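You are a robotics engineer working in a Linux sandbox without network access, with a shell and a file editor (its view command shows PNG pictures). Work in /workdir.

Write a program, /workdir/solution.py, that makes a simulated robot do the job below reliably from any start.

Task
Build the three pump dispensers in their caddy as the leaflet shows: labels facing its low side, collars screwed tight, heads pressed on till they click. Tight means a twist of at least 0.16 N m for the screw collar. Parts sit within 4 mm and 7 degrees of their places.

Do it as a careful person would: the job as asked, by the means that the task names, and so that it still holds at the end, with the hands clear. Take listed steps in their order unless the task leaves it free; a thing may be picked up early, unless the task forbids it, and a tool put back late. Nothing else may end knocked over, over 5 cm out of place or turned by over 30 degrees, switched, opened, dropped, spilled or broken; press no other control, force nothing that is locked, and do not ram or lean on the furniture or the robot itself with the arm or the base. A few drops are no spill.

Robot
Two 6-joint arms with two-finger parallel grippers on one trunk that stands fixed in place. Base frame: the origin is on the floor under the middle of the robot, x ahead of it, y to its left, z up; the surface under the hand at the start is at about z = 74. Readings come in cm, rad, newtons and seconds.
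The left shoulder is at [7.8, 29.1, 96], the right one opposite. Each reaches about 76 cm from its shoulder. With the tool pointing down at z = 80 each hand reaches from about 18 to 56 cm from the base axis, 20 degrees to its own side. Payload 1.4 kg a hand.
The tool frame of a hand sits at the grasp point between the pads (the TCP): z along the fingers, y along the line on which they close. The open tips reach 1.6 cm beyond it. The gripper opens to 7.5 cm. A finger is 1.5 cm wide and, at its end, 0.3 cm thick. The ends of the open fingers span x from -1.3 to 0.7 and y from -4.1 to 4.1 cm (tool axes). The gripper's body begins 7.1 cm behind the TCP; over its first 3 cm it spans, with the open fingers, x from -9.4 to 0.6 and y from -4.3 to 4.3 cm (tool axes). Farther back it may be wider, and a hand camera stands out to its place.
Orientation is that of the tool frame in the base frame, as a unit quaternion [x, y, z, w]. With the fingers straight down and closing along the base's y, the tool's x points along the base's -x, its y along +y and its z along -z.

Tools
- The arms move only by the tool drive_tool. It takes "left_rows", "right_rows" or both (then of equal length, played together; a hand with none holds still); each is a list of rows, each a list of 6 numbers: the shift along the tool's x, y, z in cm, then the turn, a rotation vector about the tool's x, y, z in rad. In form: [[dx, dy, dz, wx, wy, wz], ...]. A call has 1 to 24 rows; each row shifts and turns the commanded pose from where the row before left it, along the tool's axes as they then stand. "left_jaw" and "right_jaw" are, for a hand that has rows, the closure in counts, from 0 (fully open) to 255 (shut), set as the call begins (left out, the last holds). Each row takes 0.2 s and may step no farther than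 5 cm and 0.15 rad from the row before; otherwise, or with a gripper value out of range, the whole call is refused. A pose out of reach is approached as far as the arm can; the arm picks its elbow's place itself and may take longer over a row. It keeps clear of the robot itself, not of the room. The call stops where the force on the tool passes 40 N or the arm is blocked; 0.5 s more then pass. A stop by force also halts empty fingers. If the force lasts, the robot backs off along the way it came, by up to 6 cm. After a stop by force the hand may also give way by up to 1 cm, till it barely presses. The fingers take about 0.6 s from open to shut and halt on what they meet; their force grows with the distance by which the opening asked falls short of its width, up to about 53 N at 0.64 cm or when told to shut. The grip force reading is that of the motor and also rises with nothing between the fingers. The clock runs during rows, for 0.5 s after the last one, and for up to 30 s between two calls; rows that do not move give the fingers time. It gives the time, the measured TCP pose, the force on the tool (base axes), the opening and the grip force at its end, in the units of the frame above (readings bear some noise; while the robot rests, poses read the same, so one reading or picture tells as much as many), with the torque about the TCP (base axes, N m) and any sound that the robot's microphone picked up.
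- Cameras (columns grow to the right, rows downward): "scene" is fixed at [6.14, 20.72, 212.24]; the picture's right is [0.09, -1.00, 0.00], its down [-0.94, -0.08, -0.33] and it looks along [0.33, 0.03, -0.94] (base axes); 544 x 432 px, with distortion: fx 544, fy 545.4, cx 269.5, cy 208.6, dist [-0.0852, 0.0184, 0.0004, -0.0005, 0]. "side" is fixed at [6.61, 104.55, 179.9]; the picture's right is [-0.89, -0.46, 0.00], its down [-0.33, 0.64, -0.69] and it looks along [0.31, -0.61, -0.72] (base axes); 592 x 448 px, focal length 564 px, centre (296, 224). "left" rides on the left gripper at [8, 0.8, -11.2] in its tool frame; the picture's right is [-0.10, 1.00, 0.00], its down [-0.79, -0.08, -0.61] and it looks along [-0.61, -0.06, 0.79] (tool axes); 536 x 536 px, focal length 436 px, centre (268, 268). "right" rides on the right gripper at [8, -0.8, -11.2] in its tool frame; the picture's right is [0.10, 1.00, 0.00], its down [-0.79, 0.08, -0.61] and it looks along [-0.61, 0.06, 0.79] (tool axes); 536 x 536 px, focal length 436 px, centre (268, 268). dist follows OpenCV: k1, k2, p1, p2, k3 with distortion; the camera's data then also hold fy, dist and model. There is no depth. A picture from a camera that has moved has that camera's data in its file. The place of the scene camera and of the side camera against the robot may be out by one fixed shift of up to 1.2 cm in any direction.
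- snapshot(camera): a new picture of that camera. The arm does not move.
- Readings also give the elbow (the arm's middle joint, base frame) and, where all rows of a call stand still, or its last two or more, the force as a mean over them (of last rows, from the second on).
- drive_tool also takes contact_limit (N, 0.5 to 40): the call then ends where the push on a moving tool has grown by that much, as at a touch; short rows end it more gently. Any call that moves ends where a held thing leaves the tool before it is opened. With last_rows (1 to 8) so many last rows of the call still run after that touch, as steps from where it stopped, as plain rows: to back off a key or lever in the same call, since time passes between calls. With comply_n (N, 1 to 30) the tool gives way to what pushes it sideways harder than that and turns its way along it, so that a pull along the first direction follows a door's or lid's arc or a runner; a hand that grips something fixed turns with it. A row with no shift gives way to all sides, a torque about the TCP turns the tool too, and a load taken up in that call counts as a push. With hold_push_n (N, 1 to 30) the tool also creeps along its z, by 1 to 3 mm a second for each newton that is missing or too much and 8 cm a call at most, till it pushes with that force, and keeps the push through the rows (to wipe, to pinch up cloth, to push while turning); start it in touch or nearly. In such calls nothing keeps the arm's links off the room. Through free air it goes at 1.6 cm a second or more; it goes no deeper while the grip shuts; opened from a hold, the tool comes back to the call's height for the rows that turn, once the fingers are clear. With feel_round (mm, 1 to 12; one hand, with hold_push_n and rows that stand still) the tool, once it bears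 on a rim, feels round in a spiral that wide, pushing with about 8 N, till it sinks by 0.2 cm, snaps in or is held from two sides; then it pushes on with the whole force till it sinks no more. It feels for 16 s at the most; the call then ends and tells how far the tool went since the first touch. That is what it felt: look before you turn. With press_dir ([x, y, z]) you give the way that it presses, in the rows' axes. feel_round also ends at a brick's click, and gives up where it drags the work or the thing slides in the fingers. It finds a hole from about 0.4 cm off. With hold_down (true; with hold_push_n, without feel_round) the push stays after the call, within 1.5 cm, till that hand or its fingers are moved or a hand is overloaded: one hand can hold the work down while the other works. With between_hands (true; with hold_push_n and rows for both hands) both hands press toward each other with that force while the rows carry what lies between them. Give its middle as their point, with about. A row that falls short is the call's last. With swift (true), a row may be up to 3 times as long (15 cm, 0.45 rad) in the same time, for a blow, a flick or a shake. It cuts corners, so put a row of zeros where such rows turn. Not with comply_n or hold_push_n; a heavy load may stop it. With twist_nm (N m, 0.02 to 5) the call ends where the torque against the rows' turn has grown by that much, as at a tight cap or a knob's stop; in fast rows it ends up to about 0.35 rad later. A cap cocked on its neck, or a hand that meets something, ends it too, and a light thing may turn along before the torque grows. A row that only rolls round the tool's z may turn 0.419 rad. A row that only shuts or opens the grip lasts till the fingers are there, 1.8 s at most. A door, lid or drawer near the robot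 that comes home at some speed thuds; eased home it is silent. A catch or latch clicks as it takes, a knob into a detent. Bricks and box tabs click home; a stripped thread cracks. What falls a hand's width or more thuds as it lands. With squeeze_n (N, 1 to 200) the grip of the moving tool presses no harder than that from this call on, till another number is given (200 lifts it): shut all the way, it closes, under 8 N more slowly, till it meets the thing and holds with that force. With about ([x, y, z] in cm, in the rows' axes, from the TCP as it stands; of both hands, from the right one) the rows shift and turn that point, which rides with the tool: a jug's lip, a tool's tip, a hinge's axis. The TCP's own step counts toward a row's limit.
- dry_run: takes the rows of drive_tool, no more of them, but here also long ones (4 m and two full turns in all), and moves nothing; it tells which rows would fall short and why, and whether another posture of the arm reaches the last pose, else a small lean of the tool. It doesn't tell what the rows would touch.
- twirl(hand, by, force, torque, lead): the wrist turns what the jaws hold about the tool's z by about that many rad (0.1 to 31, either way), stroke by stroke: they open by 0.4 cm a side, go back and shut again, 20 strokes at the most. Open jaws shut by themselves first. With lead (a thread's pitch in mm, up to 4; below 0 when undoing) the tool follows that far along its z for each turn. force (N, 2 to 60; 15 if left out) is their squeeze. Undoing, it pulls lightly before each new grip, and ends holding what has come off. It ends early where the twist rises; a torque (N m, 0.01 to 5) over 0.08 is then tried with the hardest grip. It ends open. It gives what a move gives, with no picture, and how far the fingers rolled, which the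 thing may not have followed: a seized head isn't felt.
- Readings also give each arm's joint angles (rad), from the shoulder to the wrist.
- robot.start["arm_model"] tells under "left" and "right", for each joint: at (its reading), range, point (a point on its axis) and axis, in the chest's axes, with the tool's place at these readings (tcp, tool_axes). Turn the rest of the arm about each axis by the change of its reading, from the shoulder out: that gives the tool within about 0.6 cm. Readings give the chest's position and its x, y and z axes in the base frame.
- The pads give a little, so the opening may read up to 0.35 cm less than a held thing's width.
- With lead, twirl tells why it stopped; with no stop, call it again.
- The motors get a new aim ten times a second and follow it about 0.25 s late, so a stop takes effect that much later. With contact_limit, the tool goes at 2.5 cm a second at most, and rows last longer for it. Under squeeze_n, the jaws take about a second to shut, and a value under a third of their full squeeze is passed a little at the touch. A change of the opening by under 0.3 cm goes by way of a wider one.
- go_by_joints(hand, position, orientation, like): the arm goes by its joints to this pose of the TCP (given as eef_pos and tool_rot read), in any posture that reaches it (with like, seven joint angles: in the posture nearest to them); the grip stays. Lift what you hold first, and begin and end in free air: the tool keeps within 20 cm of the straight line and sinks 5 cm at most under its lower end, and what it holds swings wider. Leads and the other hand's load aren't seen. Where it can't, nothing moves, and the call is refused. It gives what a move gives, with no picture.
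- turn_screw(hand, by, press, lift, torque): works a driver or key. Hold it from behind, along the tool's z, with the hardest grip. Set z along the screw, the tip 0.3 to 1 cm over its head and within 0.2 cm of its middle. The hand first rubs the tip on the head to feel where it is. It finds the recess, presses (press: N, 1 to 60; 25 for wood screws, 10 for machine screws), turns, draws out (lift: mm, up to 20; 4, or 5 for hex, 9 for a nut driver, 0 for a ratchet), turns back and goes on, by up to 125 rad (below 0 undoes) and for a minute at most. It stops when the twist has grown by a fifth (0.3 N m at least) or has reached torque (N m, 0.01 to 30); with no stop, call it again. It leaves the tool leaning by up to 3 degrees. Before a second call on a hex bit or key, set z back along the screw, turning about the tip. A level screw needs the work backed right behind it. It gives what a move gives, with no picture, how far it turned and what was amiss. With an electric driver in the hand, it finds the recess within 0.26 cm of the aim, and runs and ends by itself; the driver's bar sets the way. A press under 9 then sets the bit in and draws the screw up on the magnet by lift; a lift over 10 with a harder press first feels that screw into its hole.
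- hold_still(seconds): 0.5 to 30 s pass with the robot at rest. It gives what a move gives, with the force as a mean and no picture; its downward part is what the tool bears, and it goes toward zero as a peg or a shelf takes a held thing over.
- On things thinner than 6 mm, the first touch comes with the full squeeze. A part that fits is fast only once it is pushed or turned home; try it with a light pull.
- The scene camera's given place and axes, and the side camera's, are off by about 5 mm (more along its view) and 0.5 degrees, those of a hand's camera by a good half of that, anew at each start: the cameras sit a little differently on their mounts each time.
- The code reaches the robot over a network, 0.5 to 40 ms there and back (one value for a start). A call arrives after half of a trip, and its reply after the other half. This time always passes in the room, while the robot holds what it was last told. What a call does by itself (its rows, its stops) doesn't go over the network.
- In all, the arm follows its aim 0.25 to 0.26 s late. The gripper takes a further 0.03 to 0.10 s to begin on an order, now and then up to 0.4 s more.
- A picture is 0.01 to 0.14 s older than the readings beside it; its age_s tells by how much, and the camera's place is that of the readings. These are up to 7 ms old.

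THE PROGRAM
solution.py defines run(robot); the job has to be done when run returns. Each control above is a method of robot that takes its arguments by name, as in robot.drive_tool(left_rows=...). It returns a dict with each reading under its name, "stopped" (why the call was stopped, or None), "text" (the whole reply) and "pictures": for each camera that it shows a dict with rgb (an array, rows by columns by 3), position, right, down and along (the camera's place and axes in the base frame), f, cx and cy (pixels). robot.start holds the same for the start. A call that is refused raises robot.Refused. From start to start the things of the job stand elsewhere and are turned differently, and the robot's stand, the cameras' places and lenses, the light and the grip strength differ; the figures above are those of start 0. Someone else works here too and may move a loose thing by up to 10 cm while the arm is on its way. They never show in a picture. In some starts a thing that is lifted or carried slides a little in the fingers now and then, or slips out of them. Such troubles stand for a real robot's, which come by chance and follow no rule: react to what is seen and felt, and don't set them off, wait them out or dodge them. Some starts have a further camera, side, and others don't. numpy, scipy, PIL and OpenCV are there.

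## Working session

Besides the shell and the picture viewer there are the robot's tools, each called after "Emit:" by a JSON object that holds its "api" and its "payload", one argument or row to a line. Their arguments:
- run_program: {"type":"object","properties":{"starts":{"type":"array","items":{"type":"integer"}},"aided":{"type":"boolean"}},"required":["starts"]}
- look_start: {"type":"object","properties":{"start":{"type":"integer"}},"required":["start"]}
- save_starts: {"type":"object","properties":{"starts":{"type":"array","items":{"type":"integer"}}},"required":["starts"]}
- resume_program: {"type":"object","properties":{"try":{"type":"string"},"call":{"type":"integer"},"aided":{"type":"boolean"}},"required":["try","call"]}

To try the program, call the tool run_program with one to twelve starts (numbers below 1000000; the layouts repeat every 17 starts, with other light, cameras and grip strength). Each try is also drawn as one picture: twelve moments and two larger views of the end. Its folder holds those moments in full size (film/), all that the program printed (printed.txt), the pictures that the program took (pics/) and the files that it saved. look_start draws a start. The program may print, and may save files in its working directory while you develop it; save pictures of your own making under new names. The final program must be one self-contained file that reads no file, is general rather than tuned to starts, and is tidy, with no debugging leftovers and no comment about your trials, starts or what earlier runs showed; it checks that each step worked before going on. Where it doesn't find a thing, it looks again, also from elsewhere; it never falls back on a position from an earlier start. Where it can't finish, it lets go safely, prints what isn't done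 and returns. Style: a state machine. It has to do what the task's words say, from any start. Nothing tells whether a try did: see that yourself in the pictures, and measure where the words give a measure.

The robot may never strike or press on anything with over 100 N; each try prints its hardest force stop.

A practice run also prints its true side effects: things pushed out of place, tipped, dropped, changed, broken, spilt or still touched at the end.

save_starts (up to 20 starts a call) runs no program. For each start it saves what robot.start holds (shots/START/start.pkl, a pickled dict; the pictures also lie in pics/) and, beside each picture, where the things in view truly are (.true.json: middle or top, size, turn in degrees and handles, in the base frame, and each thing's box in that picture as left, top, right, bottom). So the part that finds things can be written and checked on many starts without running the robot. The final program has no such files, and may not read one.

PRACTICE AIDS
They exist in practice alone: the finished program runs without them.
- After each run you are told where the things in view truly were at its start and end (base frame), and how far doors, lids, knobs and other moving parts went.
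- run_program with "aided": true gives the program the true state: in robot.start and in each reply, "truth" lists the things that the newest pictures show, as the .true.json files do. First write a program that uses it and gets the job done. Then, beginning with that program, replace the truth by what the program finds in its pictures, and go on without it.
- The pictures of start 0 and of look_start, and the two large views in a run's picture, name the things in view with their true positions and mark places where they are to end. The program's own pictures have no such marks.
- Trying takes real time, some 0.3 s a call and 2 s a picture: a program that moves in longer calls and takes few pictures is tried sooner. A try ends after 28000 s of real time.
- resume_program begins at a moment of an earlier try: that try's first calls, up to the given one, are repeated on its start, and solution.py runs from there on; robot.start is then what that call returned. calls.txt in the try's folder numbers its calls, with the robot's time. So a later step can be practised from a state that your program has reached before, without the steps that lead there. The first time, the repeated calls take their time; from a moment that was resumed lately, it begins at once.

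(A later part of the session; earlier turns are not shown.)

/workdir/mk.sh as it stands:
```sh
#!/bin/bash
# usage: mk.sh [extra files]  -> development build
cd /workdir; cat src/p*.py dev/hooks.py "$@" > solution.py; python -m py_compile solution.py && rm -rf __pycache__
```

```bash
cd /workdir; ./mk.sh dev/x6.py; cat src/p8_task.py
```

```text
# -------------------------------------------------------------------------------------- task

LET_GO, SEATED = spread(.15, .15, .02, .04), spread(.05, .03, .004, .02)
PITCH, THREAD, FREE_RUN = .3, .6, 11.7
SNUG, TIGHT = .09, .27
POCKET_PLAY, RAKE_STROKE = .13, 5.5
PATIENCE = 24


class Job:
    """One part of the leaflet's list and the pocket that it belongs to."""

    def __init__(self, kind, pocket):
        self.kind, self.pocket, self.spec = kind, pocket, PARTS[kind]
        self.part, self.done, self.attempts, self.misfits = None, False, 0, 0
        self.puzzling, self.turned, self.idle_twists, self.snug_at = False, 0., [], None

    def __str__(self):
        bottle = COLOURS[self.pocket] + ' bottle'
        return bottle if self.kind in COLOURS else '%s of the %s' % (self.kind, bottle)


class Builder:
    """The state machine. Each state is a method that gives the next one."""

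    def __init__(self, robot):
        self.world = world = World(robot)
        self.arms = [Arm(world, side) for side in SIDES]
        for arm, other in zip(self.arms, self.arms[::-1]):
            arm.other = other
            arm.read(robot.start)
        self.caddy = world.one('caddy')
        self.jobs = [Job(kind or colour, pocket) for kind in (None, 'seal', 'pump', 'collar', 'head')
                     for pocket, colour in enumerate(COLOURS)]
        self.job = self.plan = self.strokes = self.heading = self.way_out = self.taken = None
        self.wanted = self.unsearched = None
        self.state, self.setbacks, self.gathering = self.begin, 0, True

    def step(self):
        try:
            self.state = self.state()
        except (Setback, self.world.robot.Refused, ValueError, ArithmeticError) as setback:
            print('%s: %s' % (self.job or 'start', setback))
            self.setbacks += 1
            if self.setbacks == 3 * PATIENCE:
                for job in self.jobs:
                    job.attempts = 2 * PATIENCE
            self.state = self.slipped if isinstance(setback, Slip) else self.recover
            if self.setbacks >= 4 * PATIENCE:
                self.state = self.give_up if self.setbacks == 4 * PATIENCE else None

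    @property
    def held(self):
        return next((arm.load for arm in self.arms if arm.load), None)

    # ---- looking

    def rest(self, arm):
        if norm(arm.tool.q - REST) > .2:
            arm.travel(REST)

    def overview(self):
        """Looks through the fixed cameras."""
        for name in self.world.cameras:
            if name not in SIDES:
                self.world.look(name, seek=not all(thing.located for thing in self.world.things))

    def view(self, points, distance, thing=None):
        """Looks at some points with the hand that sees them best. Gives the study, if any."""
        (_, q), arm = min(((best_view(arm, points, distance, thing), arm) for arm in self.arms),
                          key=lambda offer: offer[0][0])
        if q is None:
            return None
        if thing:
            thing.viewpoints.append(arm.view_from(q).p)
        if Room(arm).clearance(q[None], arm.balls())[0] < FAR - .1:
            self.rest(arm.other)
        try:
            arm.travel(q)
        except Setback:
            self.rest(arm.other)
            arm.travel(q)
        return self.world.look(arm.side, seek=not all(t.located for t in self.world.things))

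    def examine(self, thing):
        """Looks at a thing from new sides until it is clear how it stands, or that it's gone."""
        misses = 0
        for _ in range(5):
            points = apply(thing.T, thing.shape.points[::1 + len(thing.shape.points) // 40])
            study = self.view(points, 24 + thing.shape.radius, thing)
            if study and thing in study.clear and not thing.ambiguous:
                return
            misses += bool(study and thing in study.missing)
            if misses == 2 or not thing.located:
                break
        if misses == 2 or thing.kind in PARTS and not thing.parent:
            self.world.lose(thing)
        raise Setback('got no clear view of the %s' % thing.kind)

    def has_moved(self, arm, thing):
        """Looks with a hand's camera. Tells if a thing isn't where it was."""
        before = thing.T
        study = self.world.look(arm.side)
        distance, angle = gap(before, thing.T)
        gone = not thing.located or thing in study.missing and not study.fills(thing)
        return gone or distance > 2 or angle > .4

    def loose_parts(self):
        return [t for t in self.world.all(self.job.kind) if t.located and not t.fitted]

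    def begin(self):
        pictures = self.world.robot.start['pictures']
        for name in sorted(pictures):
            self.world.look(name, pictures[name], seek=name not in SIDES)
        return self.survey

    def survey(self):
        for arm in self.arms:
            self.rest(arm)
        self.overview()
        for thing in (self.caddy, self.world.one('rack'), *map(self.world.one, COLOURS)):
            if thing.located and (thing.ambiguous or thing.kind == 'rack'):
                self.examine(thing)
        return self.choose

    def seek(self, thing):
        """Starts a search where a thing was last seen from close by, or else next to the robot."""
        spots = table_spots(self.world, 5., 16)
        hint = thing.p if thing.confirmed else (25, 20, TABLE)
        self.wanted, self.unsearched = thing, spots[np.argsort(norm((spots - hint)[:, :2], axis=1))]
        self.world.tumbled.update([thing.kind] * bool(self.job.attempts > 1))
        return self.search

    def search(self):
        """Goes over the table with the hands' cameras."""
        spots = self.unsearched
        if self.wanted.located:
            return self.choose
        if not len(spots):
            self.job.attempts += PATIENCE // 4
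            raise Setback('found no %s' % self.wanted.kind)
        self.unsearched = spots[1:]
        study = self.view(spots[norm(spots - spots[0], axis=1) < 9] + UP, 30)
        if study:
            seen = ~study.scenery(study.bodies).hides(spots + UP, None)
            seen &= study.view.inside(study.view.project(spots), 30) & (study.view.depth(spots) < 60)
            self.unsearched = spots[~seen & (norm(spots - spots[0], axis=1) > 6)]
        return self.search

    # ---- planning

    def pending(self):
        """The first job that is still to do, unless an earlier one of its bottle has failed."""
        failed = {job.pocket for job in self.jobs if not job.done and job.attempts >= PATIENCE}
        return next((job for job in self.jobs if not job.done and job.pocket not in failed), None)

    def goal(self, kind):
        """Where a part of this kind belongs in the pocket of the job."""
        pocket, spec = self.job.pocket, PARTS[kind]
        if kind in COLOURS:
            return Place(self.caddy, shift((POCKETS[pocket], 0, CADDY_FLOOR)), spec.entry)
        bottle = self.world.one(COLOURS[pocket])
        yaw = yaw_of(self.caddy.T) - yaw_of(bottle.T)
        return Place(bottle, standing(spec.seat * UP, yaw), spec.entry)

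    def misplacement(self, part):
        """A part's pose in the frame of its place, in the nearest turn that looks alike."""
        error = inverse(self.goal(part.kind).T) @ part.T
        period = {'head': 2 * math.pi}.get(part.kind, math.pi if part.kind in COLOURS else 1e-6)
        return error @ standing((0, 0, 0), wrap(yaw_of(error), period) - yaw_of(error))

    def sits(self, part):
        error = self.misplacement(part)
        return (not part.doubted and not isinstance(part.parent, Tool) and norm(error[:2, 3]) < .33
                and abs(error[2, 3]) < .35 and lean_of(error) < .1 and abs(yaw_of(error)) < .085)

    def choose(self):
        held = self.held
        if held and held.fitted and self.job.attempts < PATIENCE + 3:
            self.job.attempts += 1
            return self.align
        self.job = job = self.pending()
        if job and self.gathering and (not held or held.kind == 'pump'):
            return self.gather
        if held and not (job and job.kind == held.kind):
            return self.put_aside
        if not job:
            return self.finish
        job.attempts += 1
        if job.part and job.part.fitted:
            return self.take_collar if job.kind == 'collar' else self.trim
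        job.part = None
        if not held:
            self.overview()
        parts = [held] if held else self.loose_parts()
        if not self.caddy.located or not parts:
            return self.seek(min(self.caddy, *self.world.all(job.kind), key=lambda t: t.located))
        unclear = [t for t in (self.caddy, *parts) if t is not held and (t.ambiguous or t.doubted)]
        if unclear:
            self.examine(unclear[0])
            return self.choose
        for part in parts:
            if job.kind != 'head' and self.sits(part):
                return self.accept(part)
        self.plan = self.best_plan(parts)
        if not self.plan.arm:
            self.gathering = not held
            for part in parts:
                part.doubted = not held
            raise Setback('no hand can take it')
        return self.align if held else self.approach

    def best_plan(self, parts):
        """Fits a part directly if that is easy enough, else by way of another place."""
        arms, job, goal = self.arms, self.job, self.goal(self.job.kind)
        fittings = {arm: fitting_costs(arm, parts[0], goal) for arm in arms}
        picks = {part: {arm: pick_costs(arm, part) for arm in arms} for part in parts}
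        plan = cheapest(best_carry(arm, part, picks[part][arm], goal, fittings[arm])
                        for arm in arms for part in parts)
        if self.held and job.misfits % 6 == 5:
            plan = plan._replace(cost=plan.cost + 30)
        if plan.cost > 7:
            plan = cheapest([plan, *(plan_relay(part, picks[part], goal, fittings) for part in parts)])
        return plan

    def gather(self):
        """Brings forward the parts that are hard to grip, or will be beside the full caddy."""
        loose = [t for t in self.world.things
                 if t.kind in PARTS and not t.parent and t.errands < PATIENCE]
        parts = [t for t in loose if t.kind not in SMALL and t.located and remote(self.arms, t)]
        with filled(self.caddy):
            parts += [t for t in loose if t.kind in SMALL and (not t.located or remote(self.arms, t))]
        for part in sorted(parts, key=lambda t: t.located and trouble(self.arms, t)):
            if not part.located:
                part.errands += PATIENCE // 2
                return self.seek(part)
            if part.doubted or part.ambiguous or not part.confirmed:
                part.errands += .5
                self.examine(part)
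                return self.choose
            self.plan = plan_fetch(self.arms, part)
            part.errands += 1 if self.plan.arm or self.held else 4
            if self.plan.arm:
                return self.approach
        self.gathering = bool(self.held)
        return self.put_aside if self.held else self.choose

    def put_aside(self):
        part, self.plan = self.held, plan_aside(self.arms, self.held)
        if not self.plan.arm:
            raise Setback('found no place to put the %s down' % part.kind)
        return self.align

    # ---- fetching

    def reach(self, arm, part, hover, opening):
        """Brings a hand to a pose near a part. Tells if the part is still there."""
        self.rest(arm.other)
        if not arm.load:
            arm.jaws(opening)
        arm.travel(arm.postures(hover))
        part.loosen(spread(.05, 0, 0, .01))
        return not self.has_moved(arm, part)

    def preview(self, arm, points, hover):
        """Turns the hand's camera on points that it won't show from a pose. Tells if it did."""
        posture = arm.postures(hover)
        view = arm.view_from(posture)
        if view.inside(view.project(points)).all():
            return False
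        _, posture = best_view(arm, points, 18, near=posture)
        if posture is not None:
            arm.travel(posture)
        return posture is not None

    def close_in(self, arm, part, grip):
        """Lines the open hand up with a grip by sight, and moves onto it."""
        near = grip @ shift((0, 0, -1.5))
        self.way_out = arm, withdrawn(part.T @ grip)
        arm.glide(part.T @ near)
        arm.settle(part.T @ near, PAD, spread(.3, .5, .03, .05), 2)
        if self.has_moved(arm, part):
            raise Setback('the %s is no longer where it was' % part.kind)
        arm.glide(part.T @ grip, .7)
        arm.settle(part.T @ grip, PAD, spread(.15, .14, .025, .05), 5)

    def pinch(self, arm, part):
        spec = PARTS[part.kind]
        arm.jaws(0, spec.squeeze)
        if not .6 * spec.width < arm.tool.opening < spec.width + .6:
            part.doubted = True
            raise Setback('the fingers did not close on the %s' % part.kind)

    def approach(self):
        _, arm, part, grip, place = self.plan
        part.failures += 1
        if place.entry:
            there = self.reach(arm, part, withdrawn(part.T @ grip), PARTS[part.kind].width + WIDE)
            return self.grasp if there else self.choose
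        self.rest(arm.other)
        if not arm.load:
            arm.jaws(0)
        if self.preview(arm, apply(part.T, ring(1, 2)[::5]), self.beside(4)) and self.has_moved(arm, part):
            return self.choose
        return self.drag if self.reach(arm, part, self.beside(4), 0) else self.choose

    def grasp(self):
        _, arm, part, grip, place = self.plan
        tool, lift = arm.tool, lift_of(part)
        if part.kind == 'seal' and part.parent:
            grip = raised(grip, .3)
        self.close_in(arm, part, grip)
        self.pinch(arm, part)
        self.taken = part, Place(part.parent, part.local(), lift)
        self.world.take(part, tool, grip)
        part.failures -= 1
        self.leave(arm, raised(tool.T, lift))
        self.world.look(arm.side)
        return self.choose if self.gathering and part.kind == 'pump' else self.align

    def beside(self, height):
        """The tool's pose at a height over the start of a drag."""
        _, arm, part, grip, _ = self.plan
        return shift(part.p + height * UP) @ grip @ (inverse(arm.load.local()) if arm.load else np.eye(4))

    def drag(self):
        """Draws a part with the fingers, or pushes it by a short stroke with a pump's tube."""
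        _, arm, part, _, place = self.plan
        tool, before, move, pump = arm.tool, part.p, place.T[:3, 3] - part.p, arm.load
        point = apply(pump.local(), PUMP_TIP * UP) if pump else PAD
        self.way_out = arm, self.beside(4)
        for height, slack in ((2, .4), (1, .2)):
            arm.glide(self.beside(height))
            arm.settle(self.beside(height), point, spread(slack, .4, .06, .1), 3)
            if self.has_moved(arm, part):
                raise Setback('the %s is no longer where it was' % part.kind)
< truncated lines 339-399 >
...      path = list(arm.line(goal, .4))
        path += [path[-1] + share * strain for share in (.3, .6, 1) if push]
        if sweep:
            poses = standing(axis, sweep * np.array([1, 2, 3, 2, 1]) / 3) @ shift(-axis) @ goal
            free = np.isfinite(awkwardness(Room(arm, [part], False), [poses], arm.tool.opening))
            path += [*(arm.tool.joints_for(poses[free]) + strain), path[-1]]
        arm.work(path)

    def misfit(self, reason):
        self.job.misfits += 1
        self.job.puzzling = True
        if self.plan.part.kind == 'collar':
            self.world.question(self.plan.part)
        return Setback(reason)

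    def place_has_moved(self):
        _, arm, _, _, place = self.plan
        self.caddy.loosen(spread(.08, 0, 0, .004))
        if place.anchor is not self.caddy:
            place.anchor.loosen(spread(.05, 0, 0, .02))
        self.caddy.doubted = self.has_moved(arm, place.anchor)
        return self.caddy.doubted

    def align(self):
        """Carries the part over its place. It looks at that first if it can't from above it."""
        _, arm, _, _, place = self.plan
        self.rest(arm.other)
        hover = self.carried_to(place.entry + HOVER)
        if not place.anchor:
            arm.travel(arm.postures(hover))
            self.world.look(arm.side, seek=True)
            return self.set_down
        marks = apply(place.anchor.T, ring(9.5, 2.5)[::5])
        if place.anchor is not self.caddy and self.preview(arm, marks, hover) and self.place_has_moved():
            return self.choose
        arm.travel(arm.postures(self.carried_to(place.entry + HOVER)))
        if self.place_has_moved():
            return self.choose
        self.way_out = arm, self.carried_to(place.entry + HOVER)
        arm.glide(self.carried_to(place.entry + .8), .8)
        self.world.look(arm.side)
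        return self.inspect if self.job.puzzling else self.thread

    def inspect(self):
        """After a misfit, the free hand's camera shows the part and its place from another side."""
        _, arm, part, _, _ = self.plan
        self.job.puzzling = False
        part.viewpoints = [self.world.cameras[arm.side].p]
        _, posture = best_view(arm.other, apply(part.T, ring(part.shape.bottom, 1.2)[::5]), 22, part)
        if posture is not None:
            arm.other.travel(posture)
            part.unsettle(1, 1)
            self.world.look(arm.other.side)
            self.rest(arm.other)
        return self.thread

    def thread(self):
        """Leads the part down the stretch where it has play."""
        arm, entry, snug = self.plan.arm, self.spec.entry, self.spec.snug
        if entry > snug:
            self.line_up(self.guess(.3) @ self.carried_to(entry + .5), 1.5, 4)
            for height in sorted({max(entry - 3, snug + .8), snug + .8}, reverse=True):
                self.lower(height)
                self.world.look(arm.side)
                beside, above = self.offset()
                if beside > .9 or above > min(height + 2, entry - .7):
                    raise self.misfit('it missed its way in')
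        return self.centre

    def centre(self):
        """Lines the part up closely, just over where its play ends."""
        snug = self.spec.snug
        self.line_up(self.guess(.1) @ self.carried_to(snug + .3), 1.5, 3)
        self.world.look(self.plan.arm.side)
        self.line_up(self.guess(.1) @ self.carried_to(snug), 1, 3 if snug else 5)
        return self.work_in if snug else self.release

    def work_in(self):
        """Sinks the part into its place. Turning it to and fro eases it past a rim."""
        head = self.plan.part.kind == 'head'
        self.plan.arm.sounds = ''
        for push, sweep in ((0, 0), (1, .3), (1.5, -.3), (3, .3), (4, -.3)):
            self.lower(0, push, sweep)
            if self.offset()[1] < (.95 if head else .38):
                return self.press if head else self.release
        raise self.misfit('it caught on the rim')

    def press(self):
        """Pushes a head onto its stem, harder and harder, until it clicks."""
        arm = self.plan.arm
        for push in range(8, 33, 4):
            self.lower(np.clip(self.offset()[1], 0, .8), push)
            if 'snap' in arm.sounds or 'click' in arm.sounds:
                return self.release
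        raise self.misfit('it did not click')

    def set_down(self):
        self.way_out = self.plan.arm, self.plan.arm.tool.T
        self.lower(0, 2)
        if self.offset()[1] < -.7:
            raise Setback('the table is not where it should be')
        return self.release

    def release(self):
        _, arm, part, _, place = self.plan
        arm.relax()
        if place.anchor:
            part.attach(place.anchor, LET_GO)
            part.anchor[2, 3] = place.local[2, 3]
            place.anchor.loosen(spread(0, 0, 0, .04 * (part.kind == 'head')))
            self.world.let_go = part
        else:
            part.put(None, shift((part.p - place.T[:3, 3]) * (1, 1, 0)) @ place.T, ON_TABLE * .3)
            part.poise = 1.
        part.doubted, part.viewpoints = True, []
        for head in {part, self.job.part} & {*self.world.all('head')}:
            head.votes = 0.
        self.way_out = arm, withdrawn(arm.tool.T)
        arm.jaws(arm.tool.opening + NARROW)
        self.leave(arm, withdrawn(arm.tool.T))
        if not place.anchor and place.T[2, 2] < .99:
            self.world.lose(part)
        self.world.look(arm.side, seek=not part.located)
        if place.anchor and place.anchor.kind != 'rack':
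            return self.verify
        self.job.misfits = 0
        return self.choose

    def verify(self):
        """Checks by sight that the part sits in its place. A head that has clicked stays on."""
        part = self.plan.part
        if part.kind == 'head':
            self.job.part, part.fitted = part, True
        for thing in (part, self.job.part or part):
            if thing.doubted or thing.ambiguous:
                self.examine(thing)
        if not self.sits(part) and part.kind != 'head':
            raise self.misfit('the %s does not sit in its place' % part.kind)
        return self.accept(part)

    def accept(self, part):
        job, place = self.job, self.goal(part.kind)
        beside = self.misplacement(part)[:3, 3] * (1, 1, 0) * (part.kind in COLOURS)
        yaw = yaw_of(inverse(place.T) @ part.T)
        part.put(place.anchor, place.local @ standing(beside, yaw), SEATED)
        part.votes = SURE if part.kind == 'collar' else part.votes
        part.fitted, job.part, job.done = True, job.part or part, part.kind != 'collar'
        if job.kind == 'head':
            job.done = max(map(abs, self.askew())) < .065 + .002 * job.attempts
        self.world.let_go, job.misfits = None, 0
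        self.gathering = job.kind not in ('collar', 'head')
        return self.choose

    # ---- screwing

    def round_collar(self, heading):
        return standing(self.job.part.p) @ grips('collar', heading, self.strokes.tilt + 0 * heading)

    def hand_heading(self):
        T = self.strokes.arm.tool.T
        return self.heading + wrap(math.atan2(-T[0, 1], T[1, 1]) - self.heading)

    def take_collar(self):
        collar = self.job.part
        self.strokes = strokes = min((plan_strokes(arm, collar) for arm in self.arms),
                                     key=lambda plan: plan.cost)
        if math.isinf(strokes.cost):
            raise Setback('no hand can turn it')
        grip = inverse(collar.T) @ self.round_collar(strokes.first)
        self.plan = Plan(strokes.cost, strokes.arm, collar, grip)
        if not self.reach(strokes.arm, collar, withdrawn(collar.T @ grip), self.job.spec.width + NARROW):
            self.examine(collar)
            return self.choose
        self.close_in(strokes.arm, collar, grip)
        self.pinch(strokes.arm, collar)
        self.heading = strokes.first
        return self.screw

    def swing_back(self):
        """Lets go of the collar and takes it again at the start of the stroke."""
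        collar, (_, arm, _, first, _) = self.job.part, self.strokes
        arm.relax()
        arm.jaws(self.job.spec.width + NARROW)
        headings = np.linspace(self.heading, first, 2 + int((first - self.heading) / .13))
        arm.follow(arm.postures(self.round_collar(headings[1:])))
        collar.parent.loosen(spread(.05, 0, 0, .06))
        self.caddy.loosen(spread(.1, 0, 0, .01))
        self.world.look(arm.side)
        arm.settle(self.round_collar(first), PAD, spread(.17, .17, .035, .2), 4)
        self.pinch(arm, collar)
        self.heading = first
        return self.screw

    def screw(self):
        """Turns the collar briskly while it runs free, and then by small steps until it's tight.

        Toward the end the hand presses down, so that the caddy doesn't turn along.
        """
        job, (_, arm, _, first, last) = self.job, self.strokes
        collar, room = job.part, self.heading - last
        brisk = job.turned < FREE_RUN - .15 and job.snug_at is None
        if room < .03 or not brisk and job.turned < FREE_RUN + .1 and room < min(1.4, first - last - .3):
            return self.swing_back
        step = min(room, FREE_RUN - job.turned if brisk else .14 if job.snug_at is None else .05)
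        headings = np.linspace(self.heading, self.heading - step, 2 + int(step / .14))[1:]
        path = arm.postures(self.round_collar(headings)) + arm.strain(collar.p, 3 if brisk else 13)
        before = self.hand_heading()
        stopped = arm.work(path, **({'twist_nm': .25} if brisk else {}))
        self.heading -= step
        job.turned += before - self.hand_heading()
        if stopped:
            self.heading = self.hand_heading()
        collar.anchor[2, 3] = job.spec.seat - min(PITCH * job.turned / (2 * math.pi), THREAD)
        self.way_out = arm, withdrawn(arm.tool.T)
        twist = arm.reply[arm.side + '_moment'][2]
        rise = twist - np.median(job.idle_twists[-3:] or [.05])
        if rise < SNUG or brisk and not stopped:
            job.idle_twists += [twist] * (job.snug_at is None)
        elif job.snug_at is None:
            job.snug_at = job.turned
        if rise > TIGHT and not brisk:
            return self.square
        if job.turned > (2 * FREE_RUN if job.snug_at is None else job.snug_at + 1):
            job.snug_at, job.turned = None, FREE_RUN
            raise Setback('it turns without getting tight')
        return self.screw

    # ---- setting straight

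    def askew(self):
        """By how much the job's head and its bottle are turned from the caddy's low side."""
        return [yaw_of(self.misplacement(thing)) for thing in (self.job.part, self.job.part.parent)]

    def trim(self):
        """Turns a head on its stem until it points the way of the label.

        The bottle goes along until it meets the walls of its pocket.
        """
        head = self.job.part
        if head.doubted or head.ambiguous:
            self.examine(head)
            return self.accept(head)
        bottle, (nozzle, label) = head.parent, self.askew()
        end = -math.copysign(POCKET_PLAY, nozzle - label) if abs(nozzle - label) > .04 else label
        angle = np.clip(end - nozzle, -.7, .7) * (end != label)
        costs = np.array([sum(grip_costs(arm, head, head.T @ standing((0, 0, 0), yaw), 1, NARROW, [head])
                              for yaw in (0, angle)) + 3 * (TILTS - .1) ** 2 for arm in self.arms])
        if np.isinf(costs.min()):
            raise Setback('no hand can turn it')
        side, *k = np.unravel_index(costs.argmin(), costs.shape)
        arm, grip = self.arms[side], grips('head', HEADINGS[tuple(k)], TILTS[tuple(k)])
        self.plan = Plan(costs.min(), arm, head, grip)
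        if not self.reach(arm, head, withdrawn(head.T @ grip), self.job.spec.width + NARROW):
            return self.choose
        self.close_in(arm, head, grip)
        self.pinch(arm, head)
        before, yaws = arm.tool.T, np.linspace(0, angle, 9)
        arm.work(arm.postures(standing(head.p, yaws) @ shift(-head.p) @ before))
        bottle.spin(end - label)
        head.spin(yaw_of(arm.tool.T @ inverse(before)) - end + label, .1)
        return self.square

    def square(self):
        """The bottle went along as far as its pocket lets it: it is put back by its top."""
        arm, bottle = self.plan.arm, self.job.part.parent
        arm.relax()
        self.caddy.loosen(spread(.3, 0, 0, .03))
        bottle.loosen(spread(.15, 0, .01, .1))
        self.world.look(arm.side)
        place = self.goal(bottle.kind)
        turned = yaw_of(inverse(place.T) @ bottle.T) - yaw_of(self.misplacement(bottle))
        self.plan = Plan(0, arm, bottle, None, place._replace(local=place.local @ standing((0, 0, 0), turned)))
        self.taken = bottle, self.plan.place
        bottle.attach(arm.tool, IN_HAND)
        self.way_out = arm, self.carried_to(place.entry + HOVER)
        return self.centre

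    # ---- setbacks and the end

    def slipped(self):
        """A part that slips out over its place, or where it was taken, has most likely dropped in."""
        (part, origin), goal = self.taken, self.plan.place
        foot = part.shape.bottom * UP
        for place in (goal, origin) if self.plan.part is part and goal else (origin,):
            beside = apply(part.T, foot) - apply(place.T, foot)
            if not part.located and norm(beside[:2]) < 1.5 and beside[2] < place.entry + 4:
                part.put(place.anchor, place.local, LET_GO if place.anchor else ON_TABLE)
                part.doubted, self.world.let_go = True, part
                self.world.question(part)
        return self.recover

    def recover(self):
        """Takes a hand out of a tight spot. It lets go of anything that it isn't carrying."""
        if self.way_out:
            (arm, way_out), self.way_out = self.way_out, None
            arm.relax()
            if not arm.load and arm.tool.opening > .6:
                arm.jaws(max(arm.tool.opening, self.spec.width + NARROW))
            arm.retreat(way_out)
        return self.choose

    def give_up(self):
        """Lowers what is still in a hand until it rests on something, and lets go."""
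        for arm in self.arms:
            if arm.load:
                height = apply(arm.load.T, arm.load.shape.points)[:, 2].min() - TABLE
                arm.work(arm.line(raised(arm.tool.T, -height), 1.), contact_limit=8)
                arm.jaws(arm.tool.opening + WIDE)
                arm.load.attach(None, FALLEN)
                arm.glide(withdrawn(arm.tool.T))
        return self.finish

    def finish(self):
        for arm in self.arms:
            self.rest(arm)
        return None

    def report(self):
        undone = [str(job) for job in self.jobs if not job.done]
        print('Not done: %s.' % ', '.join(undone) if undone else 'All three dispensers are built.')


def run(robot):
    builder = Builder(robot)
    while builder.state:
        builder.step()
    builder.report()
```

```bash
cd /workdir; cat dev/hooks.py
```

```text
# ================================================================ development hooks
import os, pickle, time, traceback, sys, gzip
np.set_printoptions(precision=2, suppress=True, linewidth=200)
_KIND = {'neck seal': 'seal', 'screw collar': 'collar', 'pump head': 'head', 'caddy': 'caddy', 'pump': 'pump', **{c + ' bottle': c for c in COLOURS}}
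class _D: log = None; n = 0; looks = 0; truth = None; t = 0; replies = []; t0 = time.time(); builder = None; overlays = True; prints = 0; depth = 0; events = None
def say(*a):
    print('[%d %.0fs]' % (_D.n, time.time() - _D.t0), *a, file=_D.log, flush=True)
class Proxy:
    def __init__(s, robot): s.robot = robot; s.start = robot.start; s.Refused = robot.Refused
    def __getstate__(s): return dict(start=s.start)
    def __getattr__(s, name):
        if name.startswith('__') or name == 'robot': raise AttributeError(name)
        def call(**k):
            r = getattr(s.robot, name)(**k); _D.n += 1
            _D.truth = r.get('truth', _D.truth)
            pics = {c: {**p, 'rgb': cv2.imencode('.png', p['rgb'])[1]} for c, p in (r.get('pictures') or {}).items()}
            pickle.dump((name, k, {**r, 'pictures': pics}), _D.rec); _D.rec.flush()
            if name != 'snapshot':
                odd = [l for l in r['text'].split('\n') if not l.startswith(('left', 'right', 't:', 'chest', 'truth', 'stops so far', 'heard: none'))]
                if odd or r['stopped']: say('TEXT', r['stopped'], odd)
            return r
        return call
def true_parts():
    out = []
    for t in _D.truth or []:
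        if t['name'] in _KIND: out.append((_KIND[t['name']], np.array(t['centre'], float), t.get('yaw', 0), t.get('tilt', 0)))
    return out
_MID = {'seal': (0, 0, .64), 'pump': (0, 0, -3.6), 'caddy': (0, 0, 3.1), 'collar': (0, 0, 1.1), 'head': (0, -1.55, 1.1)}
def versus(t):
    c = apply(t.T, _MID.get(t.kind, (0, 0, 6.1))); o = [a for a in true_parts() if a[0] == t.kind]
    if not o: return '%s %s' % (t.kind, c)
    k, p, yaw, tilt = min(o, key=lambda a: norm(a[1] - c))
    return '%s true %s yaw %s tilt %s err %s dyaw %.1f lean %.1f' % (t.kind, p, yaw, tilt, c - p, math.degrees(wrap(yaw_of(t.T) - math.radians(yaw), t.shape.period or 1e-9)), math.degrees(lean_of(t.T)))
def overlay(world, name, pic):
    kept = dict(world.table_colours); st = Study(world, name, pic); world.table_colours = kept; im = pic['rgb'][:, :, ::-1].copy(); v = st.view
    for s in st.sight([t for t in world.things if t.located]):
        u = v.project(apply(s.thing.T, s.points)); e, c = st.photo.edges(s.thing.shape.colour, u, s.normals, 2.5)
        for a, ee, cc in zip(np.round(u).astype(int), e, c):
            if 0 <= a[1] < im.shape[0] and 0 <= a[0] < im.shape[1]: im[a[1], a[0]] = (0, 255, 0) if cc > .3 and abs(ee) < 1.5 else (0, 0, 255)
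    return im
_look = World.look
def look(self, name, picture=None, *a, **k):
    picture = picture or self.robot.snapshot(camera=name)['pictures'][name]
    t0 = time.process_time(); st = _look(self, name, picture, *a, **k); q = st.qualities
    say('look', name, '%.1fs' % (time.process_time() - t0), ' '.join('%s%.2f' % (t.kind[:3], v) for t, v in q.items() if name in SIDES or v < .5), *['MISS ' + t.kind for t in st.missing], *['v%s%.1f' % (t.kind[:3], t.votes) for t in q if t.kind in AMBIGUITIES and t.votes < 4 and name in SIDES])
    b = _D.builder
    if b and b.plan and b.plan.part and _D.truth and name in SIDES and b.job and b.state.__name__ not in ('choose', 'search'):
        say('     ', versus(b.plan.part), 'Q%.2f/%.2f' % (q.get(b.plan.part, -1), st.shares.get(b.plan.part, -1)), held(b.plan.part))
        if b.plan.place and b.plan.place.anchor and b.state.__name__ not in ('approach', 'grasp'): say('     ', versus(b.plan.place.anchor))
    if _D.overlays:
        im = overlay(self, name, picture); cv2.putText(im, '%d %s' % (_D.n, b.state.__name__ if b else ''), (4, 16), 0, .55, (255, 0, 255), 2)
        cv2.imwrite('o%04d_%s.jpg' % (_D.n, name), im, [cv2.IMWRITE_JPEG_QUALITY, 92])
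    return st
def held(t):
    if not isinstance(t.parent, Tool): return ''
    e = t.belief.x[t.cells]; return 'inhand %s %s' % (e[:3], np.degrees(e[3:]).round(1))
World.look = look
_stand = World.stand
def stand(self, thing, T):
    was = thing.p if thing.located else None; _stand(self, thing, T)
    if _D.n > 0: say('  STAND from', was, versus(thing))
World.stand = stand
_print = print
def print(*a, **k):
    if 'file' not in k:
        if sys.exc_info()[0] not in (None, Setback): say(traceback.format_exc())
        say('PRINT', *a); a = ('[%d]' % _D.n, *a)
        b = _D.builder
        if b and b.plan and b.plan.part and _D.truth: say('     ', versus(b.plan.part))
        _D.prints += 1
        if not str(a[1]).startswith(('Not done', 'All three', 'Trace')): return
        a = (str(a)[:150], 'setbacks', _D.prints - 1)
    _print(*a, **k)
_settle = Arm.settle
def settle(self, goal, point, slack, *a, **k):
    n = _D.n; e = _settle(self, goal, point, slack, *a, **k)
    say('  settle %d calls err %.2f' % (_D.n - n, e), apply(self.tool.T, point) - apply(goal, point)); return e
Arm.settle = settle
_jaws = Arm.jaws
def jaws(self, *a, **k):
    r = _jaws(self, *a, **k); say('  jaws', a, self.tool.opening, self.reply[self.side + '_grip_force']); return r
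Arm.jaws = jaws
def status(arm, tag=''):
    r = arm.reply; b = _D.builder
    say('  st', tag, 'F', r.get(arm.side + '_mean force', r[arm.side + '_force']), 'M', r[arm.side + '_moment'], 'lag', np.round(1e3 * (arm.aim - arm.tool.q)).astype(int), 'open', arm.tool.opening, 'off %.2f %.2f' % b.offset() if b.plan and b.plan.place else '', 'turned %.2f' % b.job.turned if b.job and b.job.turned else '')
_work = Arm.work
def work(self, path, *a, **k):
    r = _work(self, path, *a, **k); status(self); return r
Arm.work = work
def checkpoint(b):
    with gzip.open('c%04d_%s.pkl' % (_D.n, b.state.__name__), 'wb', 1) as f:
        start = b.world.robot.start
        b.world.robot.start = {**start, 'pictures': {c: {**p, 'rgb': np.zeros_like(p['rgb'])} for c, p in start['pictures'].items()}}
        pickle.dump(b, f); b.world.robot.start = start
class _U(pickle.Unpickler):
    def find_class(s, m, n): return globals()[n] if n in globals() and not m.startswith(('numpy', 'builtins', 'scipy')) else super().find_class(m, n)
def restore(path, robot):
    b = _U(gzip.open(path)).load(); b.world.robot.robot = robot; b.world.robot.Refused = robot.Refused
    _D.n = int(os.path.basename(path)[1:5]); return b
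def _register():
    import types
    if __name__ not in sys.modules or getattr(sys.modules[__name__], 'Builder', None) is not Builder:
        m = types.ModuleType(__name__); m.__dict__.update(globals()); sys.modules[__name__] = m
def traced(b):
    name = b.state.__name__
    if name == 'screw': return
    if name in ('choose', 'approach', 'align', 'recover', 'take_collar', 'thread', 'work_in', 'press', 'drag', 'square', 'verify', 'trim', 'gather'):
        try: checkpoint(b)
        except Exception as e: say('no checkpoint', repr(e))
    say('==', name, b.job or '', *((b.plan.arm.side, 'cost %.2f tilt %.0f' % (b.plan.cost, math.degrees(math.atan2(math.hypot(*b.plan.grip[:2, 2]), -b.plan.grip[2, 2])) * np.sign(-b.plan.grip[2, 0] or 1)), b.plan.part.kind, b.plan.part.p, '' if b.plan.place.anchor else ('RELAY %s' if b.plan.place.entry else 'DRAG %s') % b.plan.place.T[:3, 3]) if name == 'approach' else ()), (b.strokes.arm.side, np.round(b.strokes[2:], 2)) if name == 'square' and b.job.kind == 'collar' else np.degrees(b.askew()).round(1) if name == 'trim' else '')
def _ident(t): return None if t is None else t.side if isinstance(t, Tool) else _D.builder.world.things.index(t)
def _record(cls, name, make):
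    f = getattr(cls, name)
    def g(self, *a, **k):
        if _D.depth == 0 and (_D.builder or name == 'update'):
            pickle.dump((_D.n, _D.builder.state.__name__ if _D.builder else 'init', name, *make(self, *a, **k)), _D.events); _D.events.flush()
        _D.depth += 1
        try: return f(self, *a, **k)
        finally: _D.depth -= 1
    setattr(cls, name, g)
_record(Tool, 'update', lambda s, q, lag, o: (s.side, q, lag, o))
_record(World, 'look', lambda s, name, picture=None, seek=False: (name, picture is not None, seek))
_record(World, 'lose', lambda s, t: (_ident(t),))
_record(World, 'take', lambda s, t, tool, grip: (_ident(t), tool.side, grip))
_record(Thing, 'loosen', lambda s, d: (_ident(s), d))
_record(Thing, 'spin', lambda s, *a: (_ident(s), *a))
_record(Thing, 'attach', lambda s, p, d: (_ident(s), _ident(p), d))
_record(Thing, 'put', lambda s, p, T, d: (_ident(s), _ident(p), T, d, s.T, None))
RESUME = None
LIMIT = 14
def stop_at(b): return b.setbacks >= LIMIT or _D.n > 1500
def resumed(b): pass
def run(robot):
    _register(); _D.log = open('log.txt', 'w'); _D.rec = open('rec.pkl', 'wb'); _D.events = open('events.pkl', 'wb'); _D.truth = robot.start.get('truth'); _D.t0 = time.time()
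    pickle.dump(dict(robot.start), _D.rec)
    try:
        b = _D.builder = restore(RESUME, robot) if RESUME else Builder(Proxy(robot))
        resumed(b)
        while b.state and not stop_at(b):
            traced(b)
            b.step()
        b.report()
    except Exception:
        say(traceback.format_exc()); print(traceback.format_exc()[-400:])
    try: checkpoint(b)
    except Exception: pass
    say('END cpu %.0f' % time.process_time())
_confirm = World.confirm
def confirm(self, thing, study):
    if thing.kind == 'collar' and _D.truth and not thing.fitted:
        T = thing.T; ray = study.view.p - thing.middle
        say('  END %.2f facing %.2f scale %.0f votes %.1f' % (study.end_vote(thing), T[:3, 2] @ ray / norm(ray), study.view.scale(thing.p), thing.votes), 'held' if isinstance(thing.parent, Tool) else 'on' if thing.parent else 'table', versus(thing))
    before = thing.poise; _confirm(self, thing, study)
    if before < 1 and not thing.parent and _D.truth: say('  POISE %.2f -> %.2f' % (before, thing.poise), versus(thing))
World.confirm = confirm
```

Emit:
{"api": "run_program", "payload": {
  "starts": [1,3,4,5,7,8],
  "aided": true
}}

```text
start 1: the program ran to its end; ended at 832 s after 534 calls; force stops 0; side effects: none; picture: runs/023_start1/film.png
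truly, at the start (base frame, cm): caddy middle [37.5, 29.2, 77.1], turned 178.0 degrees; green bottle middle [42.6, 60.2, 80.1], turned -75.0 degrees; neck seal middle [36.3, 40.5, 74.6], turned 134.0 degrees; pump middle [50.0, -7.0, 82.4], turned -90.0 degrees; brown bottle middle [56.4, 35.5, 80.1], turned 94.0 degrees; neck seal middle [33.5, 12.7, 74.6], turned 144.0 degrees; pump middle [50.0, -13.0, 82.4], turned -90.0 degrees; blue bottle middle [44.4, 45.3, 80.1], turned 42.0 degrees; neck seal middle [24.5, 7.9, 74.6], turned 170.0 degrees; pump middle [50.0, -19.0, 82.4], turned -90.0 degrees; screw collar middle [56.4, 17.3, 75.1], turned 77.0 degrees; pump head middle [43.7, 2.5, 75.1], turned 123.0 degrees; screw collar middle [25.2, -6.1, 75.1], turned 161.0 degrees; pump head middle [25.3, -17.8, 75.1], turned -175.0 degrees; screw collar middle [40.5, 11.4, 75.1], turned -94.0 degrees; pump head middle [39.8, -19.6, 75.1], turned 78.0 degrees
truly, at the end (base frame, cm): caddy middle [37.5, 29.2, 77.1], turned 178.0 degrees; green bottle middle [45.4, 28.9, 81.3], turned 177.0 degrees; neck seal middle [29.6, 29.5, 87.2], turned 55.0 degrees; pump middle [45.5, 28.8, 84.3], turned -33.0 degrees; brown bottle middle [37.4, 29.4, 81.3], turned -3.0 degrees; neck seal middle [43.0, 13.3, 75.0], turned -106.0 degrees; pump middle [60.6, -3.3, 74.9], turned -1.0 degrees; blue bottle middle [29.7, 29.5, 81.3], turned -2.0 degrees; pump middle [37.4, 29.4, 83.8], turned -67.0 degrees; screw collar middle [56.4, 17.3, 75.1], turned 77.0 degrees; pump head middle [43.7, 2.5, 75.1], turned 123.0 degrees; screw collar middle [25.2, -6.1, 75.1], turned 161.0 degrees; pump head middle [25.3, -17.8, 75.1], turned -175.0 degrees; screw collar middle [40.4, 11.4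, 75.1], turned -94.0 degrees; pump head middle [39.8, -19.6, 75.1], turned 78.0 degrees; leaflet middle [71.4, 10.7, 87.3], turned -89.0 degrees
('[534]', 'Not done: pump of the brown bottle, pump of the blue bottle, collar of the green bottle, collar of the brown bottle, collar of the blue bot setbacks 9

start 3: the program ran to its end; ended at 1107 s after 767 calls; force stops 0; side effects: none; picture: runs/023_start3/film.png
truly, at the start (base frame, cm): caddy middle [50.9, 15.8, 77.1], turned 80.0 degrees; green bottle middle [47.0, 50.6, 80.1], turned -33.0 degrees; neck seal middle [42.0, 31.1, 74.6], turned -104.0 degrees; pump middle [55.0, -12.0, 82.4], turned -90.0 degrees; brown bottle middle [36.8, 40.7, 80.1], turned 117.0 degrees; neck seal middle [56.7, 34.0, 74.6], turned 98.0 degrees; pump middle [55.0, -18.0, 82.4], turned -90.0 degrees; blue bottle middle [66.1, 47.5, 80.1], turned 113.0 degrees; neck seal middle [29.2, -3.7, 74.6], turned -63.0 degrees; pump middle [55.0, -24.0, 82.4], turned -90.0 degrees; screw collar middle [60.9, 14.9, 75.1], turned 97.0 degrees; pump head middle [33.1, -21.0, 75.1], turned 98.0 degrees; screw collar middle [46.4, -1.2, 75.1], turned -37.0 degrees; pump head middle [41.4, -13.5, 75.1], turned -146.0 degrees; screw collar middle [36.0, -39.2, 75.1], turned -133.0 degrees; pump head middle [32.4, 16.6, 75.1], turned -57.0 degrees
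truly, at the end (base frame, cm): caddy middle [51.4, 15.5, 77.1], turned 83.0 degrees; green bottle middle [50.4, 7.8, 81.3], turned -102.0 degrees; pump middle [51.3, 15.5, 84.3], turned -107.0 degrees; brown bottle middle [51.3, 15.5, 81.3], turned 82.0 degrees; pump middle [52.2, 23.3, 84.3], turned -23.0 degrees; blue bottle middle [52.2, 23.2, 81.3], turned 81.0 degrees; pump middle [50.5, 7.8, 84.3], turned -143.0 degrees; screw collar middle [52.2, 23.2, 87.9], turned -46.0 degrees; pump head middle [53.7, 23.0, 91.7], turned 79.0 degrees; screw collar middle [50.4, 7.8, 87.9], turned -31.0 degrees; pump head middle [52.8, 15.3, 91.8], turned 84.0 degrees; screw collar middle [51.3, 15.5, 87.9], turned 29.0 degrees; pump head middle [52.0, 7.6, 91.8], turned 80.0 degrees
('[767]', 'All three dispensers are built.') setbacks 5

start 4: the program ran to its end; ended at 1608 s after 1105 calls; force stops 0; side effects: pd head2 is still touched; picture: runs/023_start4/film.png
truly, at the start (base frame, cm): caddy middle [39.9, 40.2, 77.1], turned 180.0 degrees; green bottle middle [39.1, 93.6, 80.1], turned 178.0 degrees; neck seal middle [29.8, 69.5, 74.6], turned 11.0 degrees; pump middle [50.0, 23.0, 82.4], turned -90.0 degrees; brown bottle middle [48.5, 53.9, 80.1], turned -69.0 degrees; neck seal middle [22.5, 32.3, 74.6], turned 48.0 degrees; pump middle [50.0, 17.0, 82.4], turned -90.0 degrees; blue bottle middle [56.7, 84.0, 80.1], turned -101.0 degrees; neck seal middle [38.0, 59.3, 74.6], turned 29.0 degrees; pump middle [50.0, 11.0, 82.4], turned -90.0 degrees; screw collar middle [23.7, 53.0, 75.1], turned -132.0 degrees; pump head middle [36.3, 28.1, 75.1], turned 111.0 degrees; screw collar middle [42.6, 8.7, 75.1], turned 66.0 degrees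; pump head middle [23.7, 12.1, 75.1], turned 26.0 degrees; screw collar middle [35.2, 15.0, 75.1], turned -148.0 degrees; pump head middle [62.0, 17.9, 75.1], turned 171.0 degrees
truly, at the end (base frame, cm): caddy middle [39.8, 40.1, 77.1], turned 179.0 degrees; green bottle middle [47.6, 40.0, 81.3], turned -178.0 degrees; pump middle [39.8, 40.2, 83.8], turned 18.0 degrees; brown bottle middle [39.8, 40.1, 81.3], turned -179.0 degrees; pump middle [47.7, 39.9, 84.3], turned 1.0 degrees; blue bottle middle [32.0, 40.2, 81.3], turned -175.0 degrees; neck seal middle [39.5, 61.1, 74.6], turned -57.0 degrees; pump middle [32.0, 40.2, 84.3], turned -87.0 degrees; screw collar middle [47.6, 40.0, 87.9], turned -121.0 degrees; screw collar middle [39.8, 40.1, 87.9], turned -44.0 degrees; pump head middle [47.6, 41.5, 91.8], turned -177.0 degrees; screw collar middle [32.0, 40.2, 87.9], turned -12.0 degrees; pump head middle [39.6, 41.7, 91.3], turned -174.0 degrees; leaflet middle [69.6, 54.2, 87.3], turned -92.0 degrees
('[1105]', 'Not done: head of the brown bottle, head of the blue bottle.') setbacks 12

start 5: the program ran to its end; ended at 382 s after 249 calls; force stops 0; side effects: none; picture: runs/023_start5/film.png
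truly, at the start (base frame, cm): caddy middle [45.9, 11.0, 77.1], turned -90.0 degrees; green bottle middle [49.2, 30.8, 80.1], turned 127.0 degrees; neck seal middle [31.3, 47.1, 74.6], turned -172.0 degrees; pump middle [55.0, -12.0, 82.4], turned -90.0 degrees; brown bottle middle [42.3, 54.4, 80.1], turned -13.0 degrees; neck seal middle [28.7, 13.7, 74.6], turned 56.0 degrees; pump middle [55.0, -18.0, 82.4], turned -90.0 degrees; blue bottle middle [51.3, 47.1, 80.1], turned -136.0 degrees; neck seal middle [31.6, 6.0, 74.6], turned 125.0 degrees; pump middle [55.0, -24.0, 82.4], turned -90.0 degrees; screw collar middle [34.3, 0.2, 75.1], turned 156.0 degrees; pump head middle [41.7, -21.7, 75.1], turned 37.0 degrees; screw collar middle [42.8, -14.5, 75.1], turned -41.0 degrees; pump head middle [36.3, -11.5, 75.1], turned -159.0 degrees; screw collar middle [59.3, 8.1, 75.1], turned -121.0 degrees; pump head middle [36.7, -33.4, 75.1], turned 75.0 degrees
truly, at the end (base frame, cm): caddy middle [45.9, 11.0, 77.1], turned -90.0 degrees; green bottle middle [45.9, 18.9, 81.3], turned 90.0 degrees; neck seal middle [31.3, 47.1, 74.6], turned -172.0 degrees; pump middle [55.0, -12.1, 82.4], turned -59.0 degrees; brown bottle middle [45.8, 11.0, 81.3], turned -90.0 degrees; neck seal middle [28.7, 13.7, 74.6], turned 56.0 degrees; pump middle [55.0, -18.0, 82.4], turned -90.0 degrees; blue bottle middle [64.6, 15.3, 76.5], turned -129.0 degrees; neck seal middle [31.6, 6.0, 74.6], turned 125.0 degrees; pump middle [55.0, -24.0, 82.4], turned -90.0 degrees; screw collar middle [34.3, 0.2, 75.1], turned 156.0 degrees; pump head middle [41.7, -21.7, 75.1], turned 37.0 degrees; screw collar middle [42.8, -14.5, 75.1], turned -41.0 degrees; pump head middle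 [36.3, -11.5, 75.1], turned -159.0 degrees; screw collar middle [40.1, 40.5, 75.1], turned -108.0 degrees; pump head middle [36.7, -33.4, 75.1], turned 75.0 degrees
('[249]', 'Not done: blue bottle, seal of the green bottle, seal of the brown bottle, seal of the blue bottle, pump of the green bottle, pump of the b setbacks 20

start 7: the program ran to its end; ended at 1253 s after 865 calls; force stops 0; side effects: none; picture: runs/023_start7/film.png
truly, at the start (base frame, cm): caddy middle [38.8, 32.6, 77.1], turned 178.0 degrees; green bottle middle [62.6, 51.0, 80.1], turned -173.0 degrees; neck seal middle [40.6, 66.0, 74.6], turned 50.0 degrees; pump middle [50.0, 3.0, 82.4], turned -90.0 degrees; brown bottle middle [30.1, 42.5, 80.1], turned 106.0 degrees; neck seal middle [40.1, 11.7, 74.6], turned 155.0 degrees; pump middle [50.0, -3.0, 82.4], turned -90.0 degrees; blue bottle middle [38.2, 47.9, 80.1], turned -166.0 degrees; neck seal middle [28.8, 56.6, 74.6], turned 102.0 degrees; pump middle [50.0, -9.0, 82.4], turned -90.0 degrees; screw collar middle [36.5, 23.0, 75.1], turned 36.0 degrees; pump head middle [36.5, 16.7, 75.1], turned -79.0 degrees; screw collar middle [33.2, -13.1, 75.1], turned 53.0 degrees; pump head middle [29.1, 20.0, 75.1], turned 14.0 degrees; screw collar middle [23.1, -10.4, 75.1], turned 113.0 degrees; pump head middle [61.2, -2.3, 75.1], turned 19.0 degrees
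truly, at the end (base frame, cm): caddy middle [38.8, 32.6, 77.1], turned 178.0 degrees; green bottle middle [46.5, 32.4, 81.3], turned 177.0 degrees; pump middle [46.5, 32.4, 84.3], turned 6.0 degrees; brown bottle middle [38.7, 32.5, 81.3], turned 178.0 degrees; pump middle [30.8, 33.0, 84.3], turned 158.0 degrees; blue bottle middle [30.9, 33.0, 81.3], turned -5.0 degrees; pump middle [38.7, 32.5, 84.3], turned -76.0 degrees; screw collar middle [30.9, 33.0, 87.9], turned 41.0 degrees; pump head middle [46.6, 33.9, 91.8], turned 177.0 degrees; screw collar middle [46.5, 32.4, 87.9], turned -149.0 degrees; pump head middle [38.8, 34.1, 91.8], turned 177.0 degrees; screw collar middle [38.7, 32.5, 87.9], turned -59.0 degrees; pump head middle [31.0, 34.6, 91.8], turned 174.0 degrees
('[865]', 'All three dispensers are built.') setbacks 11

start 8: the program ran to its end; ended at 546 s after 298 calls; force stops 0; side effects: pd bottle1 on the floor; picture: runs/023_start8/film.png
truly, at the start (base frame, cm): caddy middle [59.7, 35.4, 77.1], turned -45.0 degrees; green bottle middle [34.4, 53.4, 80.1], turned 160.0 degrees; neck seal middle [52.0, 20.5, 74.6], turned -43.0 degrees; pump middle [60.0, -7.0, 82.4], turned -90.0 degrees; brown bottle middle [39.8, 44.3, 80.1], turned 86.0 degrees; neck seal middle [46.0, 19.2, 74.6], turned -108.0 degrees; pump middle [60.0, -13.0, 82.4], turned -90.0 degrees; blue bottle middle [34.9, 26.6, 80.1], turned -36.0 degrees; neck seal middle [35.1, 16.4, 74.6], turned 64.0 degrees; pump middle [60.0, -19.0, 82.4], turned -90.0 degrees; screw collar middle [51.9, 13.5, 75.1], turned 174.0 degrees; pump head middle [47.9, 3.3, 75.1], turned 11.0 degrees; screw collar middle [34.4, -21.9, 75.1], turned 54.0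 degrees; pump head middle [49.3, -25.8, 75.1], turned -127.0 degrees; screw collar middle [41.0, -8.6, 75.1], turned -71.0 degrees; pump head middle [35.4, 7.1, 75.1], turned 106.0 degrees
truly, at the end (base frame, cm): caddy middle [59.7, 35.4, 77.1], turned -45.0 degrees; green bottle middle [54.1, 41.1, 81.3], turned 135.0 degrees; neck seal middle [52.0, 20.5, 74.6], turned -43.0 degrees; pump middle [60.0, -7.0, 82.4], turned -90.0 degrees; brown bottle middle [-18.8, 57.3, 2.5], turned -50.0 degrees; neck seal middle [46.0, 19.2, 74.6], turned -108.0 degrees; pump middle [60.0, -13.0, 82.4], turned -90.0 degrees; blue bottle middle [34.9, 26.6, 80.1], turned -36.0 degrees; neck seal middle [35.1, 16.4, 74.6], turned 64.0 degrees; pump middle [60.0, -19.0, 82.4], turned -90.0 degrees; screw collar middle [51.9, 13.5, 75.1], turned 174.0 degrees; pump head middle [47.9, 3.3, 75.1], turned 11.0 degrees; screw collar middle [34.4, -21.9, 75.1], turned 54.0 degrees; pump head middle [49.3, -25.8, 75.1], turned -127.0 degrees; screw collar middle [41.0, -8.6, 75.1], turned -71.0 degrees; pump head middle [35.4, 7.1, 75.1], turned 106.0 degrees
('[298]', 'Not done: brown bottle, blue bottle, seal of the green bottle, seal of the brown bottle, seal of the blue bottle, pump of the green bottle, setbacks 5
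```

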